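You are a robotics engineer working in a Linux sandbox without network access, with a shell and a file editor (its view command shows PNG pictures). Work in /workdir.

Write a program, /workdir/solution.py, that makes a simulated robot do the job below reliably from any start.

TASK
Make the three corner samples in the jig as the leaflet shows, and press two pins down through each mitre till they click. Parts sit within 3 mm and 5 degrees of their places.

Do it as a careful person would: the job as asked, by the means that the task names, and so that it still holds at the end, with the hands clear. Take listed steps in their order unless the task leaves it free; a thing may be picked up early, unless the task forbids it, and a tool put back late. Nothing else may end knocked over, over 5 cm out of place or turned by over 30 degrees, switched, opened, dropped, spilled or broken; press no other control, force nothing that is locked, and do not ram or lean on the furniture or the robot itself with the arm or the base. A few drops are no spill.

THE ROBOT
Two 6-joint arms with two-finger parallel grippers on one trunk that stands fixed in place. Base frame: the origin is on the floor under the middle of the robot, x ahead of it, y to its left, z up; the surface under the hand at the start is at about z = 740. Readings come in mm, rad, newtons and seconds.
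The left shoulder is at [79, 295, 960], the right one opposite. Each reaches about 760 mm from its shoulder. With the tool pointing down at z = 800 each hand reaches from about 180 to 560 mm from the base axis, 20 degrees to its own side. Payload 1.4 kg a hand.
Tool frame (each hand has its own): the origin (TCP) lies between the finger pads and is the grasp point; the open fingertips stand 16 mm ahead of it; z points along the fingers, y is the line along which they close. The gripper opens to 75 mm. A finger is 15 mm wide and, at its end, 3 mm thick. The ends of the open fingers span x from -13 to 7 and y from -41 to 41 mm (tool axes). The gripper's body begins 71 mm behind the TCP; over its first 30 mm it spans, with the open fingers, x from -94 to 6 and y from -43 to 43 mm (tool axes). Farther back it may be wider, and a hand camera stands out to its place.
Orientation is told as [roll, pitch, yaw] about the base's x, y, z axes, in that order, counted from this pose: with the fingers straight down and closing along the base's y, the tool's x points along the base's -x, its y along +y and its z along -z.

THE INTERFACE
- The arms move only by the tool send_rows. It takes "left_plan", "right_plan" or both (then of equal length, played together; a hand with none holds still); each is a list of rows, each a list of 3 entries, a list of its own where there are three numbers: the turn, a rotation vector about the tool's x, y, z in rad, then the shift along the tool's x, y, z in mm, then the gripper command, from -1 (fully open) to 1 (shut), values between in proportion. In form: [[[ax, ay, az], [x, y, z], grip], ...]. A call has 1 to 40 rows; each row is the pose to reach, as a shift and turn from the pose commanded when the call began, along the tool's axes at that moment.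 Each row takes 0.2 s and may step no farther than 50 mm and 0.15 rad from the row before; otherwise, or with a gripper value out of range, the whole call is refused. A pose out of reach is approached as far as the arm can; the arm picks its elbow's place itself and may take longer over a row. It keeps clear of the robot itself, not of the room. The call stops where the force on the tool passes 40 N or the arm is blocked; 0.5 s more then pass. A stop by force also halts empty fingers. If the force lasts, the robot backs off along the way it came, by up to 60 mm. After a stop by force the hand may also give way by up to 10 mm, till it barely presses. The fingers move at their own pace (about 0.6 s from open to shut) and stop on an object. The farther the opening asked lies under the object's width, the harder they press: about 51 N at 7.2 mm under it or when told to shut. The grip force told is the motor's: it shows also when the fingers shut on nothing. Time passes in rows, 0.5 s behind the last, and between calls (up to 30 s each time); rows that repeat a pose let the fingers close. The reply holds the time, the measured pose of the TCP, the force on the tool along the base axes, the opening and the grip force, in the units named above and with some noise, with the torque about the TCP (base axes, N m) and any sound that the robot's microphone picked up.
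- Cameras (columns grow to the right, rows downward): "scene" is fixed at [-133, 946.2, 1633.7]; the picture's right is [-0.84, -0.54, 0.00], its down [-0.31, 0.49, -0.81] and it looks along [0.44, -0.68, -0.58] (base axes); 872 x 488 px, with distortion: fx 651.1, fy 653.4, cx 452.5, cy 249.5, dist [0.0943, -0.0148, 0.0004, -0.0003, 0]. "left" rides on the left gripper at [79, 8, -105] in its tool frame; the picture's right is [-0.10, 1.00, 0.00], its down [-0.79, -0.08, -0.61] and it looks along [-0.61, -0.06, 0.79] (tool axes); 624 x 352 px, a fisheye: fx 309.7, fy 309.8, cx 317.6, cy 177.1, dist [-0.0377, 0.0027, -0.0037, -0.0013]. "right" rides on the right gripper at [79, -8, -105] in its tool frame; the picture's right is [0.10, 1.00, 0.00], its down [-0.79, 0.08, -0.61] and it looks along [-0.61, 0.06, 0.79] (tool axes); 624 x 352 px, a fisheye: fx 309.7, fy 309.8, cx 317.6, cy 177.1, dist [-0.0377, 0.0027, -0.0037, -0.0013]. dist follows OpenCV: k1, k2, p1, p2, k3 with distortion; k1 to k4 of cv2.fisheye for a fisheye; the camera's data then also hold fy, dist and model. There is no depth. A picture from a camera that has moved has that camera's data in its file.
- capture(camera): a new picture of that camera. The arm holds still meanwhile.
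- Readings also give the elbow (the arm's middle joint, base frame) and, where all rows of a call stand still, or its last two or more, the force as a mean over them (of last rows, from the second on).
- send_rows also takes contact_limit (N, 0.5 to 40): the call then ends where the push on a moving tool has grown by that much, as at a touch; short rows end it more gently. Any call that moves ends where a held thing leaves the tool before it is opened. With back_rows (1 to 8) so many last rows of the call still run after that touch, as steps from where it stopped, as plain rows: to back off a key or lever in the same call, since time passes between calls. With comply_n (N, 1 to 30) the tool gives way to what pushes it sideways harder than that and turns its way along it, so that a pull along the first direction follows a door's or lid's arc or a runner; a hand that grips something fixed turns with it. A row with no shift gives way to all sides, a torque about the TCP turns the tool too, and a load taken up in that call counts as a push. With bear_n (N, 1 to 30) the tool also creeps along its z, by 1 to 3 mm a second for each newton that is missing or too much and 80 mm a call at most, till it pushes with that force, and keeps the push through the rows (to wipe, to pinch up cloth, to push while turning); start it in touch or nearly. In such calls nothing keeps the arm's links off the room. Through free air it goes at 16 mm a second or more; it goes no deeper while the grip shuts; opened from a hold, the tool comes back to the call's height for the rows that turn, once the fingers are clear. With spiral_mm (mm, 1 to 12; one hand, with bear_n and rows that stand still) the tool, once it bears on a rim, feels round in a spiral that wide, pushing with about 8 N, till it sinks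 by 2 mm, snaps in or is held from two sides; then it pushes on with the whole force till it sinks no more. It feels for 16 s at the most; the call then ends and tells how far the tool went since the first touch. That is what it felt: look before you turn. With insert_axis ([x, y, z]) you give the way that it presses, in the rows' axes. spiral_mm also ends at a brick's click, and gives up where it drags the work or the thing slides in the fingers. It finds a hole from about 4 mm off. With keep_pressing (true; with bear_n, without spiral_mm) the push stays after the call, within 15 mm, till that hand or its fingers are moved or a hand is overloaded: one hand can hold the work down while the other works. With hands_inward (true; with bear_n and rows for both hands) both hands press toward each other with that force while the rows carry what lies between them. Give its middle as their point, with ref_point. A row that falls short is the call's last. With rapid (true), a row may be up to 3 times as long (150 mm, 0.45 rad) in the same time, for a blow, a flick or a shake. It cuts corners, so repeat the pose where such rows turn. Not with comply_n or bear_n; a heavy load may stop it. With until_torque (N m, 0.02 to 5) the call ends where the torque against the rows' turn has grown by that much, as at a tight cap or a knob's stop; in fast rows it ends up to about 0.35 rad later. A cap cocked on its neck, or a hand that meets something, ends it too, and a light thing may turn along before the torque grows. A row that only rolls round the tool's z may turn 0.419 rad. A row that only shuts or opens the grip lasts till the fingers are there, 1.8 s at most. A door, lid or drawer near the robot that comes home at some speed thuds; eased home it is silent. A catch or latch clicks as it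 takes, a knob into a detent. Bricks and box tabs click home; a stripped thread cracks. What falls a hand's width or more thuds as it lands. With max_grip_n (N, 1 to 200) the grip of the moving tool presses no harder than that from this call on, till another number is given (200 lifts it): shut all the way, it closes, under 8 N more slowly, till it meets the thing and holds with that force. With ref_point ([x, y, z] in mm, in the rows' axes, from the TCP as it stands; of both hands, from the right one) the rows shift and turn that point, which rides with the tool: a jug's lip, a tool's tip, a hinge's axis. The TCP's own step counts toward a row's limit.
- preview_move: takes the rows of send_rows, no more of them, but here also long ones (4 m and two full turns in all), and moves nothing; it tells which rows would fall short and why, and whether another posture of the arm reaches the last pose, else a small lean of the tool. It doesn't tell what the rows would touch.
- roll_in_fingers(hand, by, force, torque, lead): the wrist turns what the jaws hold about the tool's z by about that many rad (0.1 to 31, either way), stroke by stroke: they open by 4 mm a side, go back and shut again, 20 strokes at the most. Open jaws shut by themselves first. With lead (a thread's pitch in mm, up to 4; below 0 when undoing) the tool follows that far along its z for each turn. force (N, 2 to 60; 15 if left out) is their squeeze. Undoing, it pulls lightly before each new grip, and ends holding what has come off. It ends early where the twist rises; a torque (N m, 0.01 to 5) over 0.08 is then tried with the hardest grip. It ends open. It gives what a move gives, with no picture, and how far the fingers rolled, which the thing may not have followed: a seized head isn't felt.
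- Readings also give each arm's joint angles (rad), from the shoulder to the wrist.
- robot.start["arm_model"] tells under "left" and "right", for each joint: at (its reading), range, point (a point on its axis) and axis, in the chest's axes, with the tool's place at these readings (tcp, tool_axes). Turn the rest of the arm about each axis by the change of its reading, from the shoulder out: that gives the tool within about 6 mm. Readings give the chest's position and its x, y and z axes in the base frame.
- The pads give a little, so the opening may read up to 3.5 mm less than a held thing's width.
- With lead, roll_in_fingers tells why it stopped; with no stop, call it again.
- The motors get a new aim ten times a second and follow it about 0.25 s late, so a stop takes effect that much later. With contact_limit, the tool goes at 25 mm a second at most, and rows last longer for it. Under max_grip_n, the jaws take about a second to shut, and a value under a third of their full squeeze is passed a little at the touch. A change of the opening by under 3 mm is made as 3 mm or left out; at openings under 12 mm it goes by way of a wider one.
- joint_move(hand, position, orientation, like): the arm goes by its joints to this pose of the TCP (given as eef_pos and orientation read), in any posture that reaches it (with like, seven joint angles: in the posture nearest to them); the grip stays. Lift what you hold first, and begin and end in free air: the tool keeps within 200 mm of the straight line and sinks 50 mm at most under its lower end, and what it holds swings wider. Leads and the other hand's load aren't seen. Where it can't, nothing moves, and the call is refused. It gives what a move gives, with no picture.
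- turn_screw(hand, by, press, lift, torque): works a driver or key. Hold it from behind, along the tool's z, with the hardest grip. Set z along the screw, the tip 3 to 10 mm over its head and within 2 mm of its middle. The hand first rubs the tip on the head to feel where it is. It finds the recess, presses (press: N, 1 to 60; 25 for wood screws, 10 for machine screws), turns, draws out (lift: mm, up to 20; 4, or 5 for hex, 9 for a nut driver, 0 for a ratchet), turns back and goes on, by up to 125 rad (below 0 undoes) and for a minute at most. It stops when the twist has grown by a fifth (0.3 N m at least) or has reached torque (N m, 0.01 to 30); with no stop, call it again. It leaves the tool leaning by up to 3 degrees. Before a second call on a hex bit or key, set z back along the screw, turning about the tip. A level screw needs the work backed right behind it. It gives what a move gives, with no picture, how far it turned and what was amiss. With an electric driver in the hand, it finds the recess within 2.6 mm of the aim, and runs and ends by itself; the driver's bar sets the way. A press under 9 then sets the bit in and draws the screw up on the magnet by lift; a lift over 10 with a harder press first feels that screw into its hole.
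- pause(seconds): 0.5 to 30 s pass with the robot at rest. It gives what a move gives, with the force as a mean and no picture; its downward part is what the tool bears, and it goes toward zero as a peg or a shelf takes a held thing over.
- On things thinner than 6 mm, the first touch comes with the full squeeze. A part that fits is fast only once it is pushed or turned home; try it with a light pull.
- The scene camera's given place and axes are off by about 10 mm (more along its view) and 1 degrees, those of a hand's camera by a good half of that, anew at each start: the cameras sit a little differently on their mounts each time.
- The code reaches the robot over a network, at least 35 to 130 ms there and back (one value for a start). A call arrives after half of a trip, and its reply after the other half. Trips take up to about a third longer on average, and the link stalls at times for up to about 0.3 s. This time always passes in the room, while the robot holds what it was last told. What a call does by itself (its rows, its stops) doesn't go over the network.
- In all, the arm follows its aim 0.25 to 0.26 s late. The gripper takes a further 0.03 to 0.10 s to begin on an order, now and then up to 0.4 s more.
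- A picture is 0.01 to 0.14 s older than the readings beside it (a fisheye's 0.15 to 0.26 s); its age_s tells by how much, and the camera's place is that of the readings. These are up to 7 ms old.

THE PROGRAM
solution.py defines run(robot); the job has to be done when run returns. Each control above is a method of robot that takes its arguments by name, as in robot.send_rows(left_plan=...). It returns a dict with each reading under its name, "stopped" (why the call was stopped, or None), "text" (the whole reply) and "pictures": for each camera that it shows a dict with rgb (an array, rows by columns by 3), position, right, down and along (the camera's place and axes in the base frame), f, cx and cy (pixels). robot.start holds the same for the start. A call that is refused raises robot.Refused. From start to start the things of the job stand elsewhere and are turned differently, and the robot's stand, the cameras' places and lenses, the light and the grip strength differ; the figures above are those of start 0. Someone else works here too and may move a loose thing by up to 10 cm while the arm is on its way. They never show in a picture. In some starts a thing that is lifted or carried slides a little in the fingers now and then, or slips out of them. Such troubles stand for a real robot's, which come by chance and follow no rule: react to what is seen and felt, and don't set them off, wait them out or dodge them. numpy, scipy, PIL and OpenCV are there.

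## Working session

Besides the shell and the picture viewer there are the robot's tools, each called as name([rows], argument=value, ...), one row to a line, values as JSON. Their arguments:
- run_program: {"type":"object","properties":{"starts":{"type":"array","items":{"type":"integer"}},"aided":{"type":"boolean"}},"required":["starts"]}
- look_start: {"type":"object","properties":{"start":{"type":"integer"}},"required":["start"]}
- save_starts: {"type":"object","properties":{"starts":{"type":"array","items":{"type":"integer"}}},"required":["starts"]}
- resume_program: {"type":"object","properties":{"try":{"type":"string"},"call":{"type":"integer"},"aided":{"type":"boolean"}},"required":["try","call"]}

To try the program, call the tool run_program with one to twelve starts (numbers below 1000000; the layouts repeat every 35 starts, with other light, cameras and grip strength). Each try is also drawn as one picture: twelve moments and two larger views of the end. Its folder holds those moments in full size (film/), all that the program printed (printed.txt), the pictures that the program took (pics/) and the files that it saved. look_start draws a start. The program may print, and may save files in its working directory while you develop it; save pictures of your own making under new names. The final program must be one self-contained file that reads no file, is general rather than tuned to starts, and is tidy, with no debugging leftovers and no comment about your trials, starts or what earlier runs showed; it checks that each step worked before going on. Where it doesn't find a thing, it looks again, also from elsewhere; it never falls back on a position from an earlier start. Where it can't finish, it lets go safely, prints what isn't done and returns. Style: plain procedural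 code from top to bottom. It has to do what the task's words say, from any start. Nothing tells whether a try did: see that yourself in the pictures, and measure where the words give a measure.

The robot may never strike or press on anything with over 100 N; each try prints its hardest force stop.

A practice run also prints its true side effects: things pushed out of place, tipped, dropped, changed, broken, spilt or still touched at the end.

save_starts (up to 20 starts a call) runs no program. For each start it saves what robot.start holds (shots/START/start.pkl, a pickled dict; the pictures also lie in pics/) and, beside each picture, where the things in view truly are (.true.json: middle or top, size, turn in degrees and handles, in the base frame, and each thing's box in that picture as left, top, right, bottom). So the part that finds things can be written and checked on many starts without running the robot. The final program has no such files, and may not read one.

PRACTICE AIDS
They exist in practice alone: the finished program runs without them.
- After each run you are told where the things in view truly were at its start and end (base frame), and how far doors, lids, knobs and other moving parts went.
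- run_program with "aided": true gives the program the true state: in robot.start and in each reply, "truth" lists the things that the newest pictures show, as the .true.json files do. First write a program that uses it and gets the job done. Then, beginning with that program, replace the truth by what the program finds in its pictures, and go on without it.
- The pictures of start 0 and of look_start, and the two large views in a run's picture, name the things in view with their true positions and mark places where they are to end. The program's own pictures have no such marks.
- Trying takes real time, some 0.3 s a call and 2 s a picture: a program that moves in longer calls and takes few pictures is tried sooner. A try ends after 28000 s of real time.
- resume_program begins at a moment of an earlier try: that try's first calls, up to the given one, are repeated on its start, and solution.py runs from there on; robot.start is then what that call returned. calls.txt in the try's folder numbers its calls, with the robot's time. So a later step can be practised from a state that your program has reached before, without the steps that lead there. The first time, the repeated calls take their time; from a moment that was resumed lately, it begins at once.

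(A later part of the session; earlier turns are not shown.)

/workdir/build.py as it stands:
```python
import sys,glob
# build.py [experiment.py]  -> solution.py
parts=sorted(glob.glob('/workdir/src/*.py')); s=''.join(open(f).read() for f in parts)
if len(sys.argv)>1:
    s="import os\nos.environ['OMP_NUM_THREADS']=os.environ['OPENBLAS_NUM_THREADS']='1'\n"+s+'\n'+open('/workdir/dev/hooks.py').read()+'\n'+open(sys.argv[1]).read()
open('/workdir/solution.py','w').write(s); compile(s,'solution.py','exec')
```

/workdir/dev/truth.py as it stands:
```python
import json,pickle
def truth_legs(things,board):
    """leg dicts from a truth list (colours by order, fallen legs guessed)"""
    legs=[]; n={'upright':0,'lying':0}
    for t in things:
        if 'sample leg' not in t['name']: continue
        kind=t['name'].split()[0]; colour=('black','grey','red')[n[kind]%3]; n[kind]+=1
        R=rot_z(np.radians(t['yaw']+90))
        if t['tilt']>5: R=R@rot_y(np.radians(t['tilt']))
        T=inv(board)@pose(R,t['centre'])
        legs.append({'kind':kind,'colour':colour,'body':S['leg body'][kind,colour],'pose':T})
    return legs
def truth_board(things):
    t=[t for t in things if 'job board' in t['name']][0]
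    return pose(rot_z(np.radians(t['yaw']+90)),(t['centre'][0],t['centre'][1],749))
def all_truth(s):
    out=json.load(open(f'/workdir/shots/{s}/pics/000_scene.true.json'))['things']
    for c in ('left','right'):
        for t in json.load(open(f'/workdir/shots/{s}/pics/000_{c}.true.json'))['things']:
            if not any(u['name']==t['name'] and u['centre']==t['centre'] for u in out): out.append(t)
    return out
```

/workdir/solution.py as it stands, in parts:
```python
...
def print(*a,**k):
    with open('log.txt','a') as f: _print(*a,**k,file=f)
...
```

```bash
cd /workdir; cat src/f_find.py src/h_pins.py
```

```text
# ---------------------------------------------------------------- choosing views

TABLE_SPOTS = grid(np.arange(-200, 241, 40), np.arange(-460, 501, 40), [10])
JIG_BOX = np.array([[JIG_X - 18, -185, 0], [JIG_X + 18, 185, CHANNEL_RIM]])


def viewpoints(hand):
    """Postures high over the table from which the hand may look: joint angles, and the camera's poses."""
    turns = [tool_pose((0, 0, 0), *turn) for turn in grid(np.arange(-1.5, 1.6, 0.5), [-0.7, -0.35, 0, 0.35])]
    places = grid(np.arange(-330, 101, 60), np.arange(-40, 501, 90) * SIDE[hand], [170, 240, 310])
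    tools = (np.array([shift(place) for place in places])[:, None] @ turns).reshape(-1, 4, 4)
    q, cameras = inverse(hand, S['board'] @ tools), tools @ S[hand]['mount']
    ahead = np.minimum((S['board'] @ tools)[:, 0, 3], (S['board'] @ cameras)[:, 0, 3])
    keep = (joint_margins(q).min(1) > 0.2) & (posture_cost(q) < 0.8) & (ahead > 190)
    return q[keep], cameras[keep]


def sight(hand, cameras, spots, near):
    """How well each camera pose shows each spot, from 0 to 1, and the ways from the spots to the cameras."""
    arm = S[hand]
    ways = cameras[:, None, :3, 3] - spots + 1e-6
    uv = project(arm['lens'], -ways @ cameras[:, :3, :3])
    walls = (JIG_BOX[:, None, None] - spots) / ways
    hidden = np.maximum(walls.min(0).max(2), 0) < walls.max(0).min(2)
    return sample(arm['open view'], uv / 4) * ~hidden * np.minimum(near / norm(ways), 1) ** 2, unit(ways)


def open_view(hand):
    """A small map of the picture: 1 where the open hand leaves the view free, fading to 0 at the borders."""
    arm = S[hand]
    uv = grid(np.arange(0, 352, 4.0), np.arange(0, 624, 4.0))[:, ::-1]
    own = cast(seen_from(arm['mount'], hand_items(EYE, 75)), pixel_rays(arm['lens'], uv))[1] >= 0
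    free = (in_frame(arm['lens'], uv) & ~own).reshape(88, 156).astype(np.uint8)
    free[-1] = 0
    return np.minimum(cv2.distanceTransform(free, cv2.DIST_L2, 3) / 7, 1)


def look_for(spots, near, pictures, hands=HANDS):
    """Takes the picture that adds most to what the pictures so far show of the spots."""
    choices = []
    for hand in hands:
        q, cameras = viewpoints(hand)
        gain, ways = sight(hand, cameras, spots, near)
        gain /= np.sqrt(gain.mean(0) + 0.02)
        for picture in pictures:
            had, way = sight(picture['hand'], picture['pose'][None], spots, near)
            gain *= (1 - 0.55 * had) * (1 - np.minimum(2.5 * had, 0.9) * np.exp(-(norm(ways - way) / 0.4) ** 2))
        marks = sight(hand, cameras, grid([-100, 0], np.arange(-300, 301, 100), [10]), 330)[0].sum(1)
        gain = gain.sum(1) * np.minimum(0.3 + marks / 4, 1) / (1 + 0.05 * norm(q - S[hand]['q']))
        choices.append((gain.max(), hand, q[gain.argmax()]))
    _, hand, q = max(choices)
    park(OTHER[hand])
    rise(hand)
    S[hand]['opening'] = 75.0
    travel(hand, q)
    pictures.append(look(hand))


# ---------------------------------------------------------------- finding the legs

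# A shade is a pixel's lightness, redness and blueness, as logarithms counted from the board's blue: middle and spread.
SHADES = {'blue': ((-0.1, 0, 0), (0.35, 0.04, 0.035)), 'green': ((-0.25, -0.03, -0.27), (0.35, 0.05, 0.045)),
          'wood': ((-0.3, 0.41, -0.49), (0.7, 0.07, 0.08)), 'paper': ((0.4, 0.2, -0.24), (0.2, 0.07, 0.08)),
          'dark': ((-1.3, 0.17, -0.14), (0.4, 0.12, 0.08)), 'grey': ((-0.4, 0.15, -0.15), (0.4, 0.06, 0.06)),
          'red': ((-1.0, 0.6, -0.08), (0.5, 0.2, 0.1))}
VOXEL = 5.0
VOLUME_LOW, VOLUME_SHAPE = np.array([-220.0, -480.0, -12.0]), (99, 209, 24)
LEG_SPOTS = np.array([(v, w, a) for v in (-6.5, 0, 6.5) for w in (-10, -3, 5, 12.5) for a in np.arange(-47, 50, 8.5)
                      if a < w + 33 and (w > -9 or v == 0)])  # inside an upright leg
LIKE_UPRIGHT = {'upright': EYE, 'lying': pose(rot_z(np.pi) @ rot_x(np.pi / 2))}  # gives either kind the same outline
RESTS = [(np.eye(3), 50), (rot_x(np.pi / 2), 15), (rot_x(-np.pi / 2), 15), (rot_y(np.pi / 2), 9), (rot_y(-np.pi / 2), 9)]


def likeness(shades, name):
    middle, spread = SHADES[name]
    return (1 + (((shades - middle) / spread) ** 2).sum(-1) / 6) ** -4


def weigh_pixels(picture):
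    """Adds half-size maps to a located picture: its shades, the known scene's distance, and votes for or against a leg."""
    uv = grid(np.arange(0, 352, 2.0), np.arange(0, 624, 2.0))[:, ::-1]
    distance, _, material, _ = cast(seen_from(picture['pose'], world_items()) + picture['own'], pixel_rays(picture, uv))
    distance = np.where(in_frame(picture, uv), np.minimum(distance, 2000), 0).reshape(176, 312).astype(np.float32)
    blue, green, wood, hand, unknown = [material.reshape(176, 312) == MATERIAL[name] for name in ('blue', 'green', 'wood', 'hand', 'unknown')]
    logs = np.log(picture['soft'][::2, ::2] + 8)
    if blue.sum() > 500:
        S[picture['hand']]['blue'] = np.median(logs[blue], 0)
    shades = ((logs - S[picture['hand']]['blue']) @ [[1 / 3, 1, 0], [1 / 3, -1, -1], [1 / 3, 0, 1]]).astype(np.float32)
    table = likeness(shades, 'blue') + likeness(shades, 'green') + likeness(shades, 'paper') * ~(blue | wood)
    leg = np.max([likeness(shades, name) for name in ('dark', 'grey', 'red')], 0)
    around = gaussian_filter(1.0 * (distance > 0) * ~hand * (table + 0.03 > leg), 12) / (gaussian_filter(1.0 * (distance > 0) * ~hand, 12) + 1e-3)
    stray = np.select([blue | wood, green | unknown], [0.0, np.clip(1.4 - 2 * around, 0.1, 1)], 1.0)
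    scene = table + cv2.dilate(wood * 1.0, np.ones((3, 3))) * likeness(shades, 'wood')
    scene += cv2.dilate(stray, np.ones((3, 3))) * leg
    picture.update(shades=shades, votes=((leg - scene) / (leg + scene + 0.02)).astype(np.float32),
                   depth=cv2.erode(distance, np.ones((3, 3))))


def leg_volume(pictures):
    """For each voxel over the table: up to 1 where all views show a leg, below 0 where any shows the bare scene."""
    centres = VOLUME_LOW + VOXEL * grid(*map(np.arange, VOLUME_SHAPE))
    votes, voters = np.zeros(len(centres)), np.full(len(centres), 0.8)
    for picture in pictures:
        P = apply(inv(picture['pose']), centres)
        uv = project(picture, P)
        vote, depth = sample(np.dstack([picture['votes'], picture['depth']]), uv / 2).T
        vote *= in_frame(picture, uv) * (norm(P) < depth + 8) * np.minimum(350 / norm(P), 1) ** 2
        votes, voters = votes + np.where(vote < 0, 2 * vote, vote), voters + np.abs(vote)
    volume = np.maximum(votes / voters, -0.4)
    for body in (S['board body'], S['jig body']):
        for low, high in zip(body['low'], body['high']):
            volume[((centres > low + 1) & (centres < high - 1)).all(1)] = -0.6
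    return volume.reshape(VOLUME_SHAPE), centres


def on_board(p):
    return (np.abs(p[..., :2]) < (164.5, 429.6)).all(-1)


def best_fill(volume, R, p, height=None):
    """Breeds poses of the leg's shape till it fills the voted voxels best. With a height, it rests on the board or the table."""
    random = np.random.default_rng(0)
    for spread in np.geomspace(1, 0.1, 10):
        if height:
            p = np.c_[p[:, :2], height - 9.0 * ~on_board(p)]
        spots = (LEG_SPOTS @ R.transpose(0, 2, 1) + p[:, None] - VOLUME_LOW) / VOXEL
        full = map_coordinates(volume, np.moveaxis(spots, -1, 0), order=1, cval=-0.4).mean(1)
        best, parents = pose(R[full.argmax()], p[full.argmax()]), np.resize(np.argsort(-full)[:15], 240)
        steps = random.normal(size=(240, 6)) * [5, 5, 8, 0.12, 0.12, 0.5] * spread * (np.arange(240) >= 15)[:, None]
        steps = steps.reshape(-1, 2, 3) @ R[parents].transpose(0, 2, 1)
        R, p = Rotation.from_rotvec(steps[:, 1] * (UP if height else 1)).as_matrix() @ R[parents], p[parents] + steps[:, 0]
    return {'pose': best, 'full': full.max() - 0.08 * (not height), 'rests': bool(height)}


def leg_shapes(volume, seed):
    """The ways in which a leg's shape may fill the voted voxels round a seed: resting on any side, or leaning."""
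    yaws, alongs = grid(np.arange(0, np.pi, 0.1), np.arange(-36, 37, 12)).T
    turns, shapes = Rotation.from_rotvec(np.outer(yaws, UP)).as_matrix(), []
    for R, height in RESTS:
        shapes.append(best_fill(volume, turns @ R, seed + alongs[:, None] * (turns @ R)[..., 2], height))
        T = shapes[-1]['pose']
        shapes.append(best_fill(volume, (rot_z(np.pi) @ T[:3, :3])[None], T[None, :3, 3], height))
    R = Rotation.random(2240, random_state=0).as_matrix()
    free = best_fill(volume, R, seed + np.tile(alongs, 10)[:, None] * R[..., 2])
    if max(shape['full'] for shape in shapes) < free['full'] + 0.1 * ~on_board(seed):
        shapes += [dict(free, pose=free['pose'] @ np.diag(flip)) for flip in grid(*[(1, -1)] * 3, [1]) if flip.prod() > 0]
    shapes.sort(key=lambda shape: -shape['full'])
    shapes = [shape for shape in shapes[:10] if shape['full'] > shapes[0]['full'] - 0.2]
    standing = [shape for shape in shapes if shape['rests'] and shape['pose'][2, 2] > 0.5][:1]
    return shapes + [dict(shape, pose=shape['pose'] @ pose(rot_z(k * np.pi / 4))) for shape in standing for k in (1, 2, 3, 5, 6, 7)]


def covered(body, T, picture):
    """The votes, shades and materials of the pixels where a body at T would show, their areas and how they face up."""
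    T = inv(picture['pose']) @ T
    outline = project(picture, apply(T, body['frame'])) / 2
    low, high = np.clip([outline.min(0), outline.max(0) + 1], 0, (312, 176)).astype(int)
    u, v = grid(*map(np.arange, low, high)).T
    distance, _, material, normal = cast([(body, T)], pixel_rays(picture, 2 * np.c_[u, v]))
    shown = distance < picture['depth'][v, u] + 8
    return {'votes': picture['votes'][v, u][shown], 'shades': picture['shades'][v, u][shown], 'material': material[shown],
            'area': (np.minimum(distance[shown], 330) * 2 / picture['f']) ** 2, 'facing': normal[shown] @ picture['pose'][2, :3]}


def colour_misfits(parts):
    """How far the covered pixels are from each colour of leg."""
    sides = np.vstack([np.c_[part['shades'], part['facing']][(part['material'] != MATERIAL['cut']) & (part['votes'] > -0.3)]
                       for part in parts] + [[-0.9, 0.2, 0, 0]])
    light, red = np.median(sides[:, 0] - 0.55 * np.maximum(sides[:, 3], 0)), np.percentile(sides[:, 1], (50, 65, 80)).mean()
    return {'red': np.hypot(max(light + 1.1, 0) / 0.3, max(0.32 - red, 0) / 0.06),
            'grey': np.hypot(max(-0.7 - light, 0) / 0.25, max(red - 0.19, 0) / 0.06),
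            'black': np.hypot(max(light + 1.2, 0) / 0.25, max(red - 0.2, 0) / 0.06)}


def at_rest(T):
    """The pose with its small tilt taken out and set on the board or the table, if it is near to that."""
    k = np.abs(T[2, :3]).argmax()
    flat = pose(rot_vec(np.cross(T[:3, k] * np.sign(T[2, k]), UP)) @ T[:3, :3], T[:3, 3])
    flat[2, 3] = min((50, 15, 9), key=lambda height: abs(height - 9 * ~on_board(T[:3, 3]) - T[2, 3])) - 9 * ~on_board(T[:3, 3])
    return flat if abs(T[2, k]) > 0.997 and abs(flat[2, 3] - T[2, 3]) < 2.5 else T


def judge_leg(kind, colour, outline, rests, pictures, reaches):
    """Fits a leg with about this outline to the pictures' edges, and rates the fit."""
    leg = {'body': S['leg body'][kind, colour]}
    spread = (5, 5, 0.3, 0.01, 0.01, 0.2) if rests and on_board(outline[:3, 3]) else (5, 5, 4, 0.12, 0.12, 0.2)
    fit = fit_leg(leg, outline @ LIKE_UPRIGHT[kind], pictures, spread, reaches)
    parts = [covered(leg['body'], fit['pose'], picture) for picture in pictures]
    cover = np.mean([part['votes'] @ part['area'] for part in parts]) / 2000
    return dict(fit, kind=kind, rests=rests, outline=fit['pose'] @ inv(LIKE_UPRIGHT[kind]), parts=parts, cover=cover,
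                worth=fit['score'] + 0.5 * cover + 0.1 * (fit['pose'][2, 2] > 0.9))


def unlike(fit, other):
    return norm(offset(fit['outline'], other['outline']) / np.repeat([6, 0.3], 3)) > 1


def read_leg(shapes, pictures):
    """The best fit of either kind among the shapes, its lead over other outlines, and the misfit of each colour."""
    parts = [covered(S['leg body']['upright', 'grey'], shapes[0]['pose'], picture) for picture in pictures]
    shown = np.array([np.sqrt(len(part['area']) * part['area'].sum()) for part in parts])
    best = [k for k in np.argsort(-shown)[:5] if shown[k] >= 0.25 * shown.max()]
    pictures, misfits = [pictures[k] for k in best], colour_misfits([parts[k] for k in best])
    colour, fits, outlines = min(misfits, key=misfits.get), [], []
    for shape in shapes:
        kinds = [kind for kind in LEG_AXES if (shape['pose'] @ LIKE_UPRIGHT[kind])[2, 2] > 0.9] or LEG_AXES
        lifts = (0, 8) if shape['rests'] and not on_board(shape['pose'][:3, 3]) else (0,)
        fits += [judge_leg(kind, colour, shift(lift * UP) @ shape['pose'], shape['rests'], pictures, (10, 5))
                 for kind in kinds for lift in lifts]
    for fit in sorted(fits, key=lambda fit: -fit['worth']):
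        if all(unlike(fit, other) for other in outlines):
            outlines.append(fit)
    fits = [judge_leg(kind, colour, fit['outline'], fit['rests'], pictures, (5, 3)) for fit in outlines[:3] for kind in LEG_AXES]
    fits.sort(key=lambda fit: -fit['worth'])
    return {'best': fits[0], 'lead': fits[0]['worth'] - max([fit['worth'] for fit in fits if unlike(fit, fits[0])], default=0),
            'misfits': colour_misfits(fits[0]['parts']), 'views': len(pictures), **{fit['kind']: fit for fit in fits[::-1]}}


def leg_readings(pictures, count):
    """So many things in the pictures that might be legs and are not yet known."""
    for picture in pictures:
        weigh_pixels(picture)
    (volume, centres), readings = leg_volume(pictures), []
    for _ in range(count):
        seed = centres[(gaussian_filter(volume, 1.3) - 0.7 * gaussian_filter(volume, 4)).argmax()]
        shapes = leg_shapes(volume, seed)
        if shapes[0]['full'] > 0:
            readings.append(read_leg(shapes, pictures))
        T = readings[-1]['best']['outline'] if shapes[0]['full'] > 0 else shapes[0]['pose']
        volume.ravel()[(np.abs((centres - T[:3, 3]) @ T[:3, :3]) < [15, 20, 56]).all(1) | (norm(centres - seed) < 18)] = -0.4
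    return sorted(readings, key=lambda reading: -reading['best']['worth'])


def name_legs(readings, strictness):
    """Gives the missing legs the poses of those readings that leave no doubt, the clearest first. Gives the other readings."""
    while missing_legs():
        known = np.array([leg['pose'][:3, 3] for leg in S['legs'] if leg['pose'] is not None]).reshape(-1, 3)
        readings = [reading for reading in readings if (norm(known - reading['best']['pose'][:3, 3]) > 17).all()]
        clearest = 0.06 * strictness, None, None
        for reading in readings:
            worths = [reading[leg['kind']]['worth'] - 0.08 * reading['misfits'][leg['colour']] for leg in missing_legs()]
            leg, (second, first) = missing_legs()[np.argmax(worths)], np.sort(worths + [0])[-2:]
            fit = reading[leg['kind']]
            clear = fit['score'] > 0.28 + 0.07 * strictness and fit['cover'] > 0.12 and reading['lead'] >= 0.06 * strictness
            fitting = reading['misfits'][leg['colour']] < 2 - 0.7 * strictness and reading['best']['worth'] - fit['worth'] < 0.2 - 0.15 * strictness
            if clear and fitting and reading['views'] > 1 and first - second > clearest[0]:
                clearest = first - second, leg, fit
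        if clearest[1] is None:
            break
        clearest[1]['pose'] = at_rest(clearest[2]['pose'])
    return readings


def find_legs(pictures):
    """Finds the missing legs in these pictures and in as many more as that takes."""
    for strictness in (1, 1, 0.7, 0.5, 0.2, 0, 0):
        doubtful = name_legs(leg_readings(pictures, len(missing_legs()) + 3), strictness)
        note(' found', strictness, DEV['n'], 'missing', [(leg['kind'], leg['colour']) for leg in missing_legs()])
        if not missing_legs():
            break
        for reading in doubtful[:len(missing_legs())]:
            for _ in range(2 if reading['best']['score'] > 0.2 else 1):
                look_for(apply(reading['best']['outline'], LEG_SPOTS[::20]), 200, pictures)
        if strictness < 1 or len(doubtful) < len(missing_legs()):
            for _ in range(2):
                look_for(TABLE_SPOTS, 350, pictures)
    S['seeking'] = False


def survey():
    """Looks over the whole table with both hands and finds the six legs."""
    pictures = []
    for hand in HANDS:
        jump(hand, parked(hand))
    for hand in HANDS:
        for _ in range(6):
            look_for(TABLE_SPOTS[TABLE_SPOTS[:, 1] * SIDE[hand] > -70], 350, pictures, [hand])
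    find_legs(pictures)


def find_again(leg):
    """Looks for a missing leg, first round the place where it was last seen."""
    pictures, spots, S['seeking'] = [], TABLE_SPOTS, True
    if leg['last seen'] is not None:
        spots = spots[np.argsort(norm((spots - leg['last seen'])[:, :2]))[:45]]
    for _ in range(4):
        look_for(spots, 280, pictures)
    find_legs(pictures)


# ---------------------------------------------------------------- seeing the pins

def summit(scores):
    """The place of the highest score, to a fraction of a cell, and that score."""
    i, j = np.array(np.unravel_index(scores[1:-1, 1:-1].argmax(), np.array(scores.shape) - 2)) + 1
    trios = scores[i - 1:i + 2, j], scores[i, j - 1:j + 2]
    return np.array([i, j]) + [np.clip((a - c) / min(a - 2 * b + c, -1e-6) / 2, -0.5, 0.5) for a, b, c in trios], scores[i, j]


def tip_scores(picture, centre, along):
    """How well a thin bar that runs along a direction ends at each half pixel about centre."""
    v, u = np.meshgrid(np.arange(-24, 24.1, 0.5), np.arange(-18, 18.1, 0.5), indexing='ij')
    uv = centre + v[..., None] * along + u[..., None] * [along[1], -along[0]]
    patch = sample(picture['soft'], uv)
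    stands_out = norm((patch - median_filter(patch, (1, 23, 1))) @ (np.eye(3) * 2 - 1 / 3))
    _, who, material, _ = cast(seen_from(picture['pose'], world_items()) + picture['own'], pixel_rays(picture, uv.reshape(-1, 2)))
    seen = cv2.erode((material == MATERIAL['blue']).reshape(u.shape).astype(np.uint8), np.ones((5, 13), np.uint8)) * 1.0
    v, u = np.meshgrid(np.arange(-9, 9.1, 0.5), np.arange(-4.5, 4.6, 0.5), indexing='ij')
    bar, flanks = np.exp(-(u / 1.5) ** 2), (np.abs(u) > 2.4) * 1.0
    end, shaft, beyond, beside = [correlate(stands_out * seen, w) / (correlate(seen, w) + 0.1 * w.sum()) for w in (
        bar * (v < 0) * (v > -3.1), bar * (v < 0), bar * (v > 0) * (v < 3.1), flanks * (v < 3))]
    scores = np.minimum(end, 1.3 * shaft) - beyond + 0.5 * (np.minimum(shaft, 1.3 * end) - 2 * beside)
    return (scores * cv2.erode(seen, np.ones((9, 1), np.uint8)))[20:-20, 18:-18]


def correct_tip(pin, rates, miss, noise):
    """Takes a measurement into what is known of a held pin's tip."""
    gain = pin['doubt'] @ rates.T @ np.linalg.inv(rates @ pin['doubt'] @ rates.T + noise ** 2 * np.eye(len(miss)))
    pin['tip'], pin['doubt'] = pin['tip'] + gain @ miss, pin['doubt'] - gain @ rates @ pin['doubt']


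def loosen_tip(pin, across, along):
    shank = np.outer(*[unit(pin['tip'] - pin['head'])] * 2)
    pin['doubt'] = pin['doubt'] + across ** 2 * (np.eye(3) - shank) + along ** 2 * shank


def see_tip(hand, pin, picture):
    """Measures the held pin's tip against the blue of the board. Tells whether it was seen."""
    view = inv(S[hand]['mount'])
    end = pin['tip'] - 1.0 * unit(pin['tip'] - pin['head'])  # the very point is too thin to show
    centre, head = project(picture, apply(view, [end, pin['head']]))
    along = unit(centre - head)
    rates = np.array([along, [along[1], -along[0]]]) @ (project(picture, apply(view, end + 0.01 * np.eye(3))) - centre).T / 0.01
    place, score = summit(tip_scores(picture, centre, along))
    print('    tip', DEV['n'], place / 2 - [14, 9], '%.0f' % score)
    DEV.setdefault('out', []).append((DEV['n'], end, None))
    if score > 10:
        correct_tip(pin, rates, place / 2 - [14, 9], 0.3)
    return score > 10


def see_hole(picture, name, pin):
    """Measures a hole in a sample's top, unless the hand or the pin hides it."""
    view, hole = inv(picture['pose']), S['holes'][name]
    shank = project(picture, apply(view @ picture['tool'], np.linspace(pin['head'], pin['tip'], 20)))
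    hidden = cast(picture['own'], unit(apply(view, hole + grid([-2.5, 2.5], [-2.5, 2.5], [0]))))[1].max() >= 0
    if hidden or norm(shank - project(picture, apply(view, hole))).min() < 6.5:
        return
    patch = sample(picture['soft'], project(picture, apply(view, hole + grid(*[np.arange(-4, 4.1, 0.25)] * 2, [0]))))
    odd = (norm(patch - np.median(patch, 0)) / norm(np.median(patch, 0))).reshape(33, 33)
    place, strength = summit((cv2.GaussianBlur(odd, (0, 0), 2.5) - cv2.GaussianBlur(odd, (0, 0), 7))[8:-8, 8:-8])
    if strength > 0.06 and np.abs(place - 8).max() < 7.4:
        S['holes'][name] = hole + np.r_[place * 0.25 - 2, 0] * min(strength / 0.2, 0.85)
    print('    hole', DEV['n'], place * 0.25 - 2, '%.2f' % strength, (S['holes'][name] - [JIG_X, STATION_Y[name[0]] + HOLES_Y[name[1]], 0])[:2])


# ---------------------------------------------------------------- handling the pins

HEAD_IN_HAND = np.array([1.5, 0.0, 11.5])
SHOULDER = np.eye(6)[1]


def pin_posture(hand, head, pitches, heights, gap):
    """The best cost, yaw and pitch for a tool that has a pin's head at a place; the cost is endless if there is none."""
    world, best = obstacles(), (np.inf, 0.0, 0.0)
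    towards = head - apply(inv(S['board']), (60, 300 * SIDE[hand], 0))
    for pitch, turn in grid(pitches, [0, 0.3, -0.3, 0.6, -0.6, 1.0, -1.0]):
        yaw = np.arctan2(towards[1], towards[0]) + turn
        T = tool_pose(head, yaw, pitch) @ shift(-HEAD_IN_HAND)
        cost = 4 * pitch ** 2 + 0.3 * turn ** 2 + 0.3 * yaw ** 2
        if cost < best[0]:
            way = [joints_for(hand, shift(height * UP) @ T) for height in heights]
            cost += np.inf if any(q is None for q in way) else max(map(posture_cost, way))
        if cost < best[0] and clearance(world, hand_solids(shift(min(heights) * UP) @ T, gap)) > 3:
            best = cost, yaw, pitch
    return best


def take_pin(hand, k, yaw, pitch):
    """Draws a pin from the strip by its head. Gives what is known of it in the tool's frame, or None."""
    arm, top = S[hand], PIN_PLACES[k]
    arm['opening'] = 14.0
    T = tool_pose(top, yaw, pitch) @ shift(-HEAD_IN_HAND)
    move_to(hand, shift(30 * UP) @ T)
    look(hand)
    slide_to(hand, T)
    for _ in range(2):
        settle(hand, T, HEAD_IN_HAND, (0.8, 0.8, 0.02), 6)
        tool = look(hand)['tool']
    head, tip = apply(inv(tool), [top, top - PIN_LENGTH * UP]) * [1, 0, 1]
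    set_gap(hand, 0.0)
    slide_to(hand, shift(22 * UP) @ T, 5)
    print('  pin', k, 'gap', arm['gap'], apply(inv(tool), top))
    if not 1.0 < arm['gap'] < 5:
        return None
    S['pins'][k] = None
    pin = {'head': head, 'tip': tip, 'doubt': np.zeros((3, 3))}
    loosen_tip(pin, 1.5, 0.4)
    return pin


def inspect_pin(hand, pin, T, y):
    """Holds the pin, turned as T is, before the blue between the strip and the jig and measures its tip."""
    ray = T[:3, :3] @ unit(pin['tip'] - S[hand]['mount'][:3, 3])
    for distance in (85, 110):
        tip = np.array([-8, y + 50 * ray[1], 0]) - distance * ray
        if move_to(hand, pose(T[:3, :3], tip) @ shift(-pin['tip'])) and see_tip(hand, pin, look(hand)):
            return True
    return False


def shoulder_fall(hand, point):
    """The way that a point of the tool rises with the shoulder, for each mm of height, and the mm that it sinks per rad."""
    rate = board_jacobian(hand, point)[:3, 1]
    return rate / rate[2], -rate[2]


def aim_pin(hand, pin, name, R, aside):
    """Holds the pin's tip where the shoulder alone will bring it down on the hole. Gives the tip's height."""
    for attempt in range(9):
        picture = look(hand)
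        see_hole(picture, name, pin)
        tip, slope = apply(picture['tool'], pin['tip']), shoulder_fall(hand, pin['tip'])[0]
        miss = S['holes'][name] + aside + 4.5 * slope - tip
        across = (miss - slope * miss[2])[:2]
        if attempt == 8 or norm(across) < 0.3 + 0.04 * attempt and abs(miss[2]) < 2.5:
            print('    aimed', attempt, DEV['n'], across)
            return tip[2] - SAMPLE_TOP
        goal = pose(R, apply(tool_now(hand), pin['tip']) + miss) @ shift(-pin['tip'])
        settle(hand, goal, pin['tip'], (0.3, 1.8, 0.06), 6, slope)
        send(hand, [S[hand]['q']])


def dip(hand, point, depth):
    """Lowers a point of the tool by the shoulder alone, softly."""
    arm = S[hand]
    leads = np.linspace(max(arm['lag'][1], SLIDING_LAG[1]), SLIDING_LAG[1] + depth / shoulder_fall(hand, point)[1], int(depth / 1.5) + 2)
    send(hand, [arm['aim'] + SHOULDER * (lead - arm['lag'][1]) for lead in leads])


def enter_hole(hand, pin, name, R, aside):
    """Sets the held pin's tip on its hole. Tells whether it went in; if not, it is lifted off again."""
    move_to(hand, pose(R, S['holes'][name] + 16 * UP) @ shift(-pin['tip']))
    dip(hand, pin['tip'], aim_pin(hand, pin, name, R, aside) + 4)
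    for _ in range(2):
        tool = look(hand)['tool']
        miss = apply(tool, pin['tip']) - S['holes'][name]
        print('   dip', DEV['n'], miss, S[hand]['lag'][1], [t for t in pin_truth() if t[0][2] > 855])
        if not -2.8 < miss[2] < -1.2:
            break
        dip(hand, pin['tip'], 4.5)
    if miss[2] < -2.8:
        return True
    correct_tip(pin, tool[2:3, :3], -miss[2:], 0.4)
    loosen_tip(pin, 0.8, 0.1)
    send(hand, [S[hand]['q'] - SHOULDER * (SLIDING_LAG[1] + 12 / shoulder_fall(hand, pin['tip'])[1])] * 2)
    return False


def pushing(hand, point, force):
    """How far the joints' aims have to lead for a point of the tool to push down with that force."""
    return -board_jacobian(hand, point)[2] * force / 1000 / STIFFNESS * 1.13


def sink_pin(hand, pin, name, R):
    """Leads the entered pin on through the mitre, swaying it where it catches. Gives its head's height at the end."""
    arm, hole = S[hand], S['holes'][name]
    T = pose(R, hole) @ shift(-pin['head'])
    slide_to(hand, shift(18 * UP) @ T, 3)
    slide_to(hand, shift(10 * UP) @ T, 3)
    for turn in range(13):
        head = apply(look(hand)['tool'], pin['head']) - hole
        print('   sink', turn, head, arm['force'], [t for t in pin_truth() if t[0][2] > 853])
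        if head[2] < 13.5 or turn == 12:
            return head[2]
        radius = 1.0 + 0.2 * turn
        path = [joints_for(hand, shift((radius * np.cos(a), radius * np.sin(a), head[2] - 2)) @ T) for a in (turn + np.array([0.5, 1])) * 2.1]
        follow(hand, path, pushing(hand, pin['head'], 2.5))


def push_down(hand, T, point):
    """Pushes harder and harder with a point of the tool that is at T. Tells whether a click was heard."""
    arm, q = S[hand], joints_for(hand, T)
    lead = pushing(hand, point, 1.0)
    for force in (4, 8, 12, 16, 20, 24, 28, 32):
        send(hand, between(hand, arm['aim'], q + lead * force, 6) + [q + lead * force])
        print('   push', force, apply(tool_now(hand), point) - apply(T, point), arm['force'], arm['gap'], extra())
        if 'snap' in S['reply']['text']:
            break
    clicked = 'snap' in S['reply']['text']
    send(hand, between(hand, arm['aim'], joints_for(hand, shift(-5 * UP) @ T), 20))
    return clicked


def press_pin(hand, name, height, yaw, pitch):
    """Presses a standing pin home with the shut fingertips. Tells whether it clicked."""
    arm, hole = S[hand], S['holes'][name]
    spot = np.array([min(0.3 + 16 * pitch, 5.6), 0, 16])
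    T = tool_pose(hole, yaw, pitch) @ shift(-spot)
    slide_to(hand, shift((height + 8) * UP) @ T)
    set_gap(hand, 0.0)
    for _ in range(2):
        look(hand)
        settle(hand, shift((height + 3.5) * UP) @ T, spot, (0.7, 1.5, 0.03), 6)
    clicked = push_down(hand, shift((height - 2) * UP) @ T, spot)
    slide_to(hand, shift(22 * UP) @ T)
    return clicked


def set_pin(name, pitches=np.arange(0, 0.91, 0.1)):
    hole = S['holes'][name]
    (cost, yaw, pitch), hand = min((pin_posture(hand, hole + PIN_LENGTH * UP, pitches, (-14, 16), 12), hand) for hand in HANDS)
    park(HANDS[hand == 'left'])
    (_, pick_yaw, _), k = min((pin_posture(hand, top, [pitch], (0, 30), 14), k) for k, top in enumerate(S['pins']) if top is not None)
    print('pin', name, hand, 'cost %.1f yaw %.2f pitch %.2f' % (cost, yaw, pitch), 't', S['reply']['clock'])
    arm, pin = S[hand], take_pin(hand, k, pick_yaw, pitch)
    R = tool_pose(hole, yaw, pitch)[:3, :3]
    for attempt in range(8):
        inspect_pin(hand, pin, tool_pose(hole, pick_yaw, pitch), PIN_PLACES[k][1])
        if enter_hole(hand, pin, name, R, np.zeros(3)):
            break
    else:
        return False
    height = sink_pin(hand, pin, name, R)
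    T = pose(R, S['holes'][name] + height * UP) @ shift(-pin['head'])
    settle(hand, T, pin['head'], (0.6, 2, 0.05), 4)
    print('   centred', apply(look(hand)['tool'], pin['head']) - S['holes'][name], [t for t in pin_truth() if t[0][2] > 851])
    clicked = push_down(hand, shift(-2 * UP) @ T, pin['head'])
    height = apply(look(hand)['tool'], pin['head'])[2] - SAMPLE_TOP
    print('   after', DEV['n'], height, [t for t in pin_truth() if t[0][2] > 851])
    send(hand, [arm['q']])
    set_gap(hand, 12.0)
    print('   open', extra())
    slide_to(hand, shift(6 * UP) @ T)
    if not clicked:
        clicked = press_pin(hand, name, height, yaw, pitch)
    look(hand)
    print('   clicked', clicked, DEV['n'], [t for t in pin_truth() if t[0][2] > 851])
    return clicked
```

```bash
cd /workdir; cat src/b_vision.py; cat exp/e8.py; cat L
```

```text
# ---------------------------------------------------------------- solids, as the cameras see them

COLOURS = {'blue': (115, 145, 178), 'green': (95, 135, 112), 'wood': (190, 150, 100), 'black': (55, 55, 57),
           'grey': (128, 130, 134), 'red': (110, 52, 58), 'cut': (135, 130, 120), 'hand': (62, 60, 60),
           'brown': (66, 52, 47), 'gold': (150, 125, 70), 'silver': (125, 130, 130),
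           'grey patch': (170, 170, 175), 'red patch': (165, 55, 60), 'unknown': (120, 120, 120)}
MATERIAL = {name: k for k, name in enumerate(COLOURS)}
LOG_COLOUR = np.log(np.array(list(COLOURS.values()), float))


def box(x0, x1, y0, y1, z0, z1):
    return grid([x0, x1], [y0, y1], [z0, z1]).astype(float)


def prism(axis, a0, a1, profile):
    return np.array([np.insert(np.array(p, float), axis, a) for a in (a0, a1) for p in profile])


def make_body(solids, step=5.0):
    """From convex solids (corners, material): their planes, and points along the edges that show."""
    planes, points, directions, materials = [], [], [], []
    for corners, material in solids:
        faces = []
        for face in ConvexHull(corners).equations:
            if not any(np.abs(face - known).max() < 1e-3 for known in faces):
                faces.append(face)
        faces = np.array(faces)
        planes.append(faces)
        on = np.abs(corners @ faces[:, :3].T + faces[:, 3]) < 2e-3
        for i, j in zip(*np.nonzero(np.tril(on.astype(int) @ on.T >= 2, -1))):
            along = corners[j] - corners[i]
            n = round(norm(along) / (step if norm(along) < 300 else 2 * step) + 0.3)
            points += [corners[i] + along * (k + 0.5) / n for k in range(n)]
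            directions += [unit(along)] * n
            materials += [material] * n
    most = max(len(faces) for faces in planes)
    planes = np.array([faces[np.arange(most) % len(faces)] for faces in planes])
    points, directions = np.array(points), np.array(directions)
    a = unit(np.cross(directions, [0.31, 0.53, 0.79]))
    b = np.cross(directions, a)
    buried = sum((depths(planes, points + 0.04 * (a * np.cos(t) + b * np.sin(t))) < 0).any(1)
                 for t in np.arange(36) * np.pi / 18)
    keep = (buried != 18) & (buried < 35) & (np.array(materials) != 'green')
    keep &= np.isin(np.arange(len(points)), np.unique(points.round(1), axis=0, return_index=True)[1])
    low, high = np.array([c.min(0) for c, _ in solids]), np.array([c.max(0) for c, _ in solids])
    return {'planes': planes, 'low': low, 'high': high, 'centre': (low + high) / 2, 'radius': norm(high - low) / 2,
            'material': np.array([[MATERIAL[m]] * most for _, m in solids]), 'points': points[keep],
            'directions': directions[keep], 'concave': buried[keep] > 18,
            'corners': np.array([c[np.arange(12) % len(c)] for c, _ in solids]),
            'frame': np.vstack([points[keep]] + [c for c, _ in solids])}


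def depths(planes, points):
    """For each point and convex solid, how far the point lies outside the solid's farthest face."""
    flat = planes.reshape(-1, 4)
    return (points @ flat[:, :3].T + flat[:, 3]).reshape(len(points), *planes.shape[:2]).max(2)


def cast(items, rays):
    """The first hit of each ray among items (body, pose in the camera's frame): distance, item, material, normal."""
    distance, who = np.full(len(rays), np.inf), np.full(len(rays), -1)
    material, normal = np.full(len(rays), MATERIAL['unknown']), np.zeros((len(rays), 3))
    for k, (body, T) in enumerate(items):
        origin, local = inv(T)[:3, 3], rays @ T[:3, :3]
        centres = body['centre'] - origin
        ahead = local @ centres.T
        ray, solid = np.nonzero(((centres ** 2).sum(1) - ahead ** 2 < body['radius'] ** 2) & (ahead > -body['radius']))
        if not len(ray):
            continue
        planes = body['planes']
        rate = np.einsum('ikc,ic->ik', planes[solid, :, :3], local[ray])
        rate[np.abs(rate) < 1e-9] = 1e-9
        t = -(planes[:, :, :3] @ origin + planes[:, :, 3])[solid] / rate
        face = np.where(rate < 0, t, -np.inf).argmax(1)
        entry = t[np.arange(len(ray)), face]
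        hit = np.nonzero((entry < np.where(rate > 0, t, np.inf).min(1)) & (entry > 0) & (entry < distance[ray]))[0]
        hit = hit[np.argsort(-entry[hit])]
        distance[ray[hit]], who[ray[hit]] = entry[hit], k
        material[ray[hit]] = body['material'][solid[hit], face[hit]]
        normal[ray[hit]] = planes[solid[hit], face[hit], :3] @ T[:3, :3].T
    return distance, who, material, normal


def prepared(picture):
    axes = np.array([picture['right'], picture['down'], picture['along']]).T
    u, _, v = np.linalg.svd(axes)
    return dict(picture, soft=cv2.GaussianBlur(picture['rgb'].astype(np.float32), (0, 0), 0.7),
                told=pose(u @ v, picture['position']), up=axes[2])


def project(picture, P):
    k, r = picture['dist'], np.hypot(P[..., 0], P[..., 1]) + 1e-9
    if picture['model'] == 'fisheye':
        t = np.minimum(np.arctan2(r, P[..., 2]), 1.45)
        scale = t * np.polyval([k[3], k[2], k[1], k[0], 1], t * t) / r
    else:
        z = np.maximum(P[..., 2], 0.7 * r)
        scale = np.polyval([k[4], k[1], k[0], 1], (r / z) ** 2) / z
    return P[..., :2] * scale[..., None] * [picture['f'], picture['fy']] + [picture['cx'], picture['cy']]


def pixel_rays(picture, uv):
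    focal = np.array([picture['f'], picture['fy']])
    a = (np.asarray(uv, float) - [picture['cx'], picture['cy']]) / focal
    for _ in range(7):
        r = norm(a)[..., None] + 1e-9
        if picture['model'] == 'fisheye':
            rays = np.concatenate([a / r * np.sin(r), np.cos(r)], -1)
        else:
            rays = unit(np.concatenate([a, np.ones_like(r)], -1))
        a = a + 0.97 * (uv - project(picture, rays)) / focal
    return rays


def in_frame(picture, uv):
    height, width = picture['rgb'].shape[:2]
    inside = (np.abs(uv[..., 0] - width / 2) < width / 2 - 3) & (np.abs(uv[..., 1] - height / 2) < height / 2 - 3)
    return inside & ((picture['model'] != 'fisheye') | (norm(uv - [picture['cx'], picture['cy']]) < 297))


def sample(image, uv):
    flat = uv.reshape(-1, 2).astype(np.float32)
    padded = np.vstack([flat, np.zeros((1000 - len(flat) % 1000, 2), np.float32)]).reshape(-1, 1000, 2)
    values = cv2.remap(image, padded, None, cv2.INTER_LINEAR, borderMode=cv2.BORDER_REPLICATE)
    return values.reshape(-1, *image.shape[2:])[:len(flat)].reshape(uv.shape[:-1] + image.shape[2:])


def find_edges(picture, items, k, reach):
    """For the visible edge points of item k: the likeliest edges of the picture within reach pixels across them."""
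    body, T = items[k]
    P = apply(T, body['points'])
    index = np.nonzero(in_frame(picture, project(picture, P)))[0]
    index = index[cast(items, unit(P[index]))[0] > norm(P[index]) - 0.7]
    P, along = P[index], body['directions'][index] @ T[:3, :3].T
    uv, rays, across = project(picture, P), unit(P), np.cross(unit(P), along)
    tangent = unit(project(picture, P + 0.1 * along) - uv)
    normal = tangent[:, ::-1] * [1, -1]
    normal *= np.sign(((project(picture, P + 0.1 * across) - uv) * normal).sum(1))[:, None]

    # What the model shows on either side tells whether an edge is to be expected, and in which colours.
    distance, who, material, facing = [
        a.reshape(4, len(P), *a.shape[1:]) for a in
        cast(items, np.vstack([unit(rays + unit(across) * s / picture['f']) for s in (-2.2, -0.4, 0.4, 2.2)]))]
    alike = (material[1:] == material[:-1]) & (who[1:] == who[:-1])
    same_face = alike & (((facing[1:] * facing[:-1]).sum(2) > 0.99) | (who[1:] < 0))
    colour = LOG_COLOUR[material] + np.log(0.62 + 0.38 * np.clip(facing @ picture['up'], -0.3, 1))[..., None]
    expected, outline, clean = colour[2] - colour[1], material[1] != material[2], same_face[0] & same_face[2]
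    unknown = (material[1:3] == MATERIAL['unknown']).any(0)
    use = (norm(across) > 0.25) & ~same_face[1] & ((who == k) | (distance > 0.98 * norm(P) - 1)).all(0)
    use &= outline if reach > 8 or body.get('outline only') else clean | outline & alike[0] & alike[2]
    worth = np.where(outline, 1.0, np.where(np.abs(expected[:, 0]) > 0.15, 0.6, 0.3)) * np.where(clean, 1, 0.4)
    worth *= np.where(unknown, 0.4, 1) * np.where(body['concave'][index] & ~outline, 0.3, 1)
    index, uv, normal, tangent, expected, worth, unknown = [
        a[use] for a in (index, uv, normal, tangent, expected, worth, unknown)]

    g = 2 if reach < 8 else 1
    steps = np.arange(-(reach + 3) * g, (reach + 3) * g + 1) / g
    line = uv[:, None] + steps[:, None] * normal[:, None]
    profile = sum(sample(picture['soft'], line + t * tangent[:, None]) for t in (-1.5, 0, 1.5)) / 3
    slope = norm(profile[:, 2 * g:] - profile[:, :-2 * g])
    before, peak, after = [slope[:, g + d:slope.shape[1] - g + d] for d in (-1, 0, 1)]
    at = steps[2 * g:-2 * g] + np.clip((before - after) / np.minimum(before - 2 * peak + after, -1e-6), -1, 1) / 2 / g
    change = np.log(profile[:, 4 * g:] + 8) - np.log(profile[:, :-4 * g] + 8)
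    light, light_due = change.mean(2), expected.mean(1)[:, None]
    tint, tint_due = change - light[..., None], (expected - light_due)[:, None]
    likely = np.exp(-0.5 * (norm(tint - 0.8 * tint_due) / (0.13 + 0.3 * norm(tint_due))) ** 2)
    likely *= np.where((light * light_due < 0) & (np.abs(light_due) > 0.15) & (norm(tint_due) < 0.3), 0.15, 1)
    weight = np.where(unknown[:, None], 0.7, likely) * peak ** 2 / (peak ** 2 + 14.0 ** 2)
    weight *= (peak >= before) & (peak > after) & in_frame(picture, line[:, 2 * g:-2 * g])
    best = np.argsort(-weight, axis=1)[:, :4]
    return {'points': body['points'][index], 'normal': normal, 'worth': worth,
            'at': (uv * normal).sum(1)[:, None] + np.take_along_axis(at, best, 1),
            'weight': np.take_along_axis(weight, best, 1)}


def match_edges(picture, edges, T, sigma):
    """Each edge point's place across its edge, its miss in pixels and its weight, with the body at T."""
    place = (project(picture, apply(T, edges['points'])) * edges['normal']).sum(1)
    miss = edges['at'] - place[:, None]
    weight = edges['weight'] / (1 + (miss / sigma) ** 2 / 2) ** 2
    best = np.arange(len(place)), weight.argmax(1)
    return place, miss[best], weight[best] * edges['worth']


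def refine(X, views, prior, reaches):
    """Moves the pose X till the model's edges lie on the pictures' edges.

    views(X) lists (picture, items in its camera's frame, the items that count); prior is the firmness of X as given.
    Gives the pose, the share of the expected edges that was found, how much was expected, and the firmness gained.
    """
    start = X
    for reach in reaches:
        found = [(v, k, find_edges(picture, items, k, reach))
                 for v, (picture, items, counted) in enumerate(views(X)) for k in counted]
        for sigma in np.geomspace(reach / 1.5, max(0.55, reach / 5), 4):
            now, varied = views(X), [views(X @ twist(x)) for x in np.eye(6) * 1e-4]
            gained, pull, share, due = np.zeros((6, 6)), np.zeros(6), 0.0, 1e-6
            for v, k, edges in found:
                picture = now[v][0]
                place, miss, weight = match_edges(picture, edges, now[v][1][k][1], sigma)
                moved = project(picture, np.array([apply(other[v][1][k][1], edges['points']) for other in varied]))
                J = ((moved * edges['normal']).sum(2) - place) / 1e-4
                gained += (J * weight) @ J.T / sigma ** 2
                pull += (J * weight) @ miss / sigma ** 2
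                share, due = share + weight.sum(), due + edges['worth'].sum()
            X = X @ twist(np.linalg.solve(gained + prior, pull - prior @ untwist(inv(start) @ X)))
    return {'pose': X, 'score': share / due, 'due': due, 'gained': gained}
def run(robot):
    resumed(robot,'013_start5'); DEV['v']=0
    for l in S['legs']: l['pose']=seat(l)
    S['holes']={(c,k):np.array([JIG_X,STATION_Y[c]+HOLES_Y[k],SAMPLE_TOP]) for k in (0,1) for c in LEG_COLOURS}
    for name in S['holes']:
        if not set_pin(name,*([np.array([0.55])] if name[1] else [])): break
    for h in HANDS: park(h)
    pickle.dump(DEV['out'],open('out.pkl','wb'))
#!/bin/bash
# L [run prefix] : log of a run (default: the last)
d=$(ls -d /workdir/runs/${1}* | tail -1); cat $d/log.txt; tail -n 12 $d/printed.txt
```

```bash
cd /workdir; sed -i "1i exec(open('/workdir/dev/truth.py').read())" exp/e11.py; python build.py exp/e11.py; python -c "import pyflakes" 2>&1; cat > dev/lint.py <<'E'
import ast,builtins,sys,symtable
src=open('/workdir/solution.py').read()
if "truth.py" in src: src+='\n'+open('/workdir/dev/truth.py').read()
top=symtable.symtable(src,'s','exec')
known={s.get_name() for s in top.get_symbols() if s.is_assigned() or s.is_imported() or s.is_namespace()}|set(dir(builtins))
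used=set()
def walk(t):
    for s in t.get_symbols():
        if s.is_referenced() and (s.is_global() or t is top):
            used.add(s.get_name())
            if s.get_name() not in known: print('undefined',s.get_name(),'in',t.get_name())
        if t is not top and t.get_type()=='function' and s.is_local() and not s.is_referenced() and not s.get_name().startswith(('_','.')) and len(sys.argv)>1:
            if not any(c.lookup(s.get_name()).is_free() for c in t.get_children() if s.get_name() in c.get_identifiers()): print('unused local',s.get_name(),'in',t.get_name())
    for c in t.get_children(): walk(c)
walk(top)
if len(sys.argv)>1: print('unused',sorted(known-used-set(dir(builtins))))
E
python dev/lint.py
```

```text
Traceback (most recent call last):
  File "<string>", line 1, in <module>
    import pyflakes
ModuleNotFoundError: No module named 'pyflakes'
```

run_program(starts=[105,111,116,119], aided=true)

```text
start 105: the program ran to its end; ended at 624 s after 417 calls; force stops 0; side effects: none; picture: runs/024_start105/film.png
truly, at the start (base frame, mm): upright sample leg middle [332.0, 398.0, 799.0], turned -60.0 degrees; lying sample leg middle [460.0, -175.0, 764.0], turned 11.0 degrees; upright sample leg middle [382.0, 197.0, 799.0], turned -26.0 degrees; lying sample leg middle [555.0, -337.0, 764.0], turned 20.0 degrees; upright sample leg middle [633.0, 329.0, 799.0], turned -51.0 degrees; lying sample leg middle [343.0, -95.0, 764.0], turned -7.0 degrees; corner sample job board middle [480.0, 68.0, 757.0], turned -90.0 degrees; pinning jig middle [540.0, 68.0, 798.0], turned -90.0 degrees
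truly, at the end (base frame, mm): lying sample leg middle [540.0, 193.0, 846.0], turned -90.0 degrees; upright sample leg middle [540.0, 104.0, 811.0], turned -90.0 degrees; lying sample leg middle [540.0, 68.0, 846.0], turned -90.0 degrees; upright sample leg middle [539.0, -22.0, 811.0], turned -90.0 degrees; lying sample leg middle [539.0, -57.0, 846.0], turned -90.0 degrees; corner pin middle [420.0, 168.0, 761.0], turned -90.0 degrees; corner pin middle [420.0, 128.0, 761.0], turned -90.0 degrees; corner pin middle [420.0, 88.0, 761.0], turned -90.0 degrees; corner pin middle [420.0, 48.0, 761.0], turned -90.0 degrees; corner pin middle [420.0, 8.0, 761.0], turned -90.0 degrees; corner pin middle [420.0, -32.0, 761.0], turned -90.0 degrees; keepsake button middle [333.0, 588.0, 750.0], turned -90.0 degrees; peg holder middle [333.0, 648.0, 744.0], turned -90.0 degrees; keepsake plate middle [333.0, 688.0, 750.0], turned -90.0 degrees

start 111: the program ran to its end; ended at 888 s after 466 calls; force stops 0; side effects: none; picture: runs/024_start111/film.png
truly, at the start (base frame, mm): upright sample leg middle [468.0, 328.0, 799.0], turned -123.0 degrees; lying sample leg middle [390.0, -160.0, 764.0], turned -5.0 degrees; upright sample leg middle [691.0, 377.0, 799.0], turned 160.0 degrees; lying sample leg middle [436.0, 47.0, 764.0], turned 88.0 degrees; upright sample leg middle [454.0, 403.0, 799.0], turned 126.0 degrees; lying sample leg middle [367.0, -81.0, 764.0], turned 50.0 degrees; corner sample job board middle [530.0, 18.0, 757.0], turned -90.0 degrees; pinning jig middle [590.0, 18.0, 798.0], turned -90.0 degrees
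truly, at the end (base frame, mm): upright sample leg middle [687.0, 187.0, 759.0], turned -81.0 degrees; lying sample leg middle [589.0, 142.0, 846.0], turned -90.0 degrees; upright sample leg middle [589.0, 53.0, 811.0], turned -90.0 degrees; lying sample leg middle [590.0, 17.0, 846.0], turned -90.0 degrees; upright sample leg middle [502.0, 436.0, 758.0], turned 125.0 degrees; lying sample leg middle [367.0, -81.0, 764.0], turned 50.0 degrees; keepsake button middle [383.0, 538.0, 750.0], turned -90.0 degrees; peg holder middle [383.0, 598.0, 744.0], turned -90.0 degrees

start 116: the program ran to its end; ended at 781 s after 492 calls; force stops 0; side effects: none; picture: runs/024_start116/film.png
truly, at the start (base frame, mm): upright sample leg middle [463.0, 343.0, 799.0], turned 99.0 degrees; lying sample leg middle [695.0, -407.0, 764.0], turned 126.0 degrees; upright sample leg middle [681.0, 368.0, 799.0], turned -108.0 degrees; lying sample leg middle [408.0, -239.0, 764.0], turned -95.0 degrees; upright sample leg middle [398.0, 196.0, 799.0], turned 106.0 degrees; lying sample leg middle [406.0, -97.0, 764.0], turned 79.0 degrees; corner sample job board middle [530.0, -32.0, 757.0], turned -90.0 degrees; pinning jig middle [590.0, -32.0, 798.0], turned -90.0 degrees; keepsake button middle [383.0, 488.0, 750.0], turned -90.0 degrees
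truly, at the end (base frame, mm): upright sample leg middle [589.0, 128.0, 811.0], turned -91.0 degrees; lying sample leg middle [590.0, 93.0, 846.0], turned -90.0 degrees; upright sample leg middle [681.0, 368.0, 799.0], turned -108.0 degrees; lying sample leg middle [590.0, -32.0, 846.0], turned -90.0 degrees; upright sample leg middle [590.0, -122.0, 811.0], turned -90.0 degrees; lying sample leg middle [590.0, -157.0, 846.0], turned -90.0 degrees; corner pin middle [470.0, 68.0, 761.0], turned -90.0 degrees; corner pin middle [470.0, 28.0, 761.0], turned -90.0 degrees; corner pin middle [470.0, -12.0, 761.0], turned -90.0 degrees; corner pin middle [470.0, -52.0, 761.0], turned -90.0 degrees; corner pin middle [470.0, -92.0, 761.0], turned -90.0 degrees; corner pin middle [470.0, -132.0, 761.0], turned -90.0 degrees; keepsake button middle [383.0, 488.0, 750.0], turned -90.0 degrees; peg holder middle [383.0, 548.0, 744.0], turned -90.0 degrees; keepsake plate middle [383.0, 588.0, 750.0], turned -90.0 degrees

start 119: the program ran to its end; ended at 909 s after 583 calls; force stops 0; side effects: none; picture: runs/024_start119/film.png
truly, at the start (base frame, mm): upright sample leg middle [527.0, 347.0, 799.0], turned 3.0 degrees; lying sample leg middle [467.0, 84.0, 764.0], turned 57.0 degrees; upright sample leg middle [730.0, 469.0, 799.0], turned -141.0 degrees; lying sample leg middle [534.0, -309.0, 764.0], turned 88.0 degrees; upright sample leg middle [581.0, 398.0, 799.0], turned 38.0 degrees; lying sample leg middle [509.0, -130.0, 764.0], turned -89.0 degrees; corner sample job board middle [580.0, 68.0, 757.0], turned -90.0 degrees; pinning jig middle [640.0, 68.0, 798.0], turned -90.0 degrees
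truly, at the end (base frame, mm): upright sample leg middle [640.0, 228.0, 811.0], turned -90.0 degrees; lying sample leg middle [639.0, 193.0, 850.0], turned -90.0 degrees; upright sample leg middle [640.0, 103.0, 811.0], turned -91.0 degrees; lying sample leg middle [638.0, 68.0, 850.0], turned -90.0 degrees; upright sample leg middle [640.0, -22.0, 811.0], turned -90.0 degrees; lying sample leg middle [638.0, -57.0, 850.0], turned -90.0 degrees; corner pin middle [520.0, 168.0, 761.0], turned -90.0 degrees; keepsake button middle [433.0, 588.0, 750.0], turned -90.0 degrees; peg holder middle [433.0, 648.0, 744.0], turned -90.0 degrees; keepsake plate middle [433.0, 688.0, 750.0], turned -90.0 degrees
```

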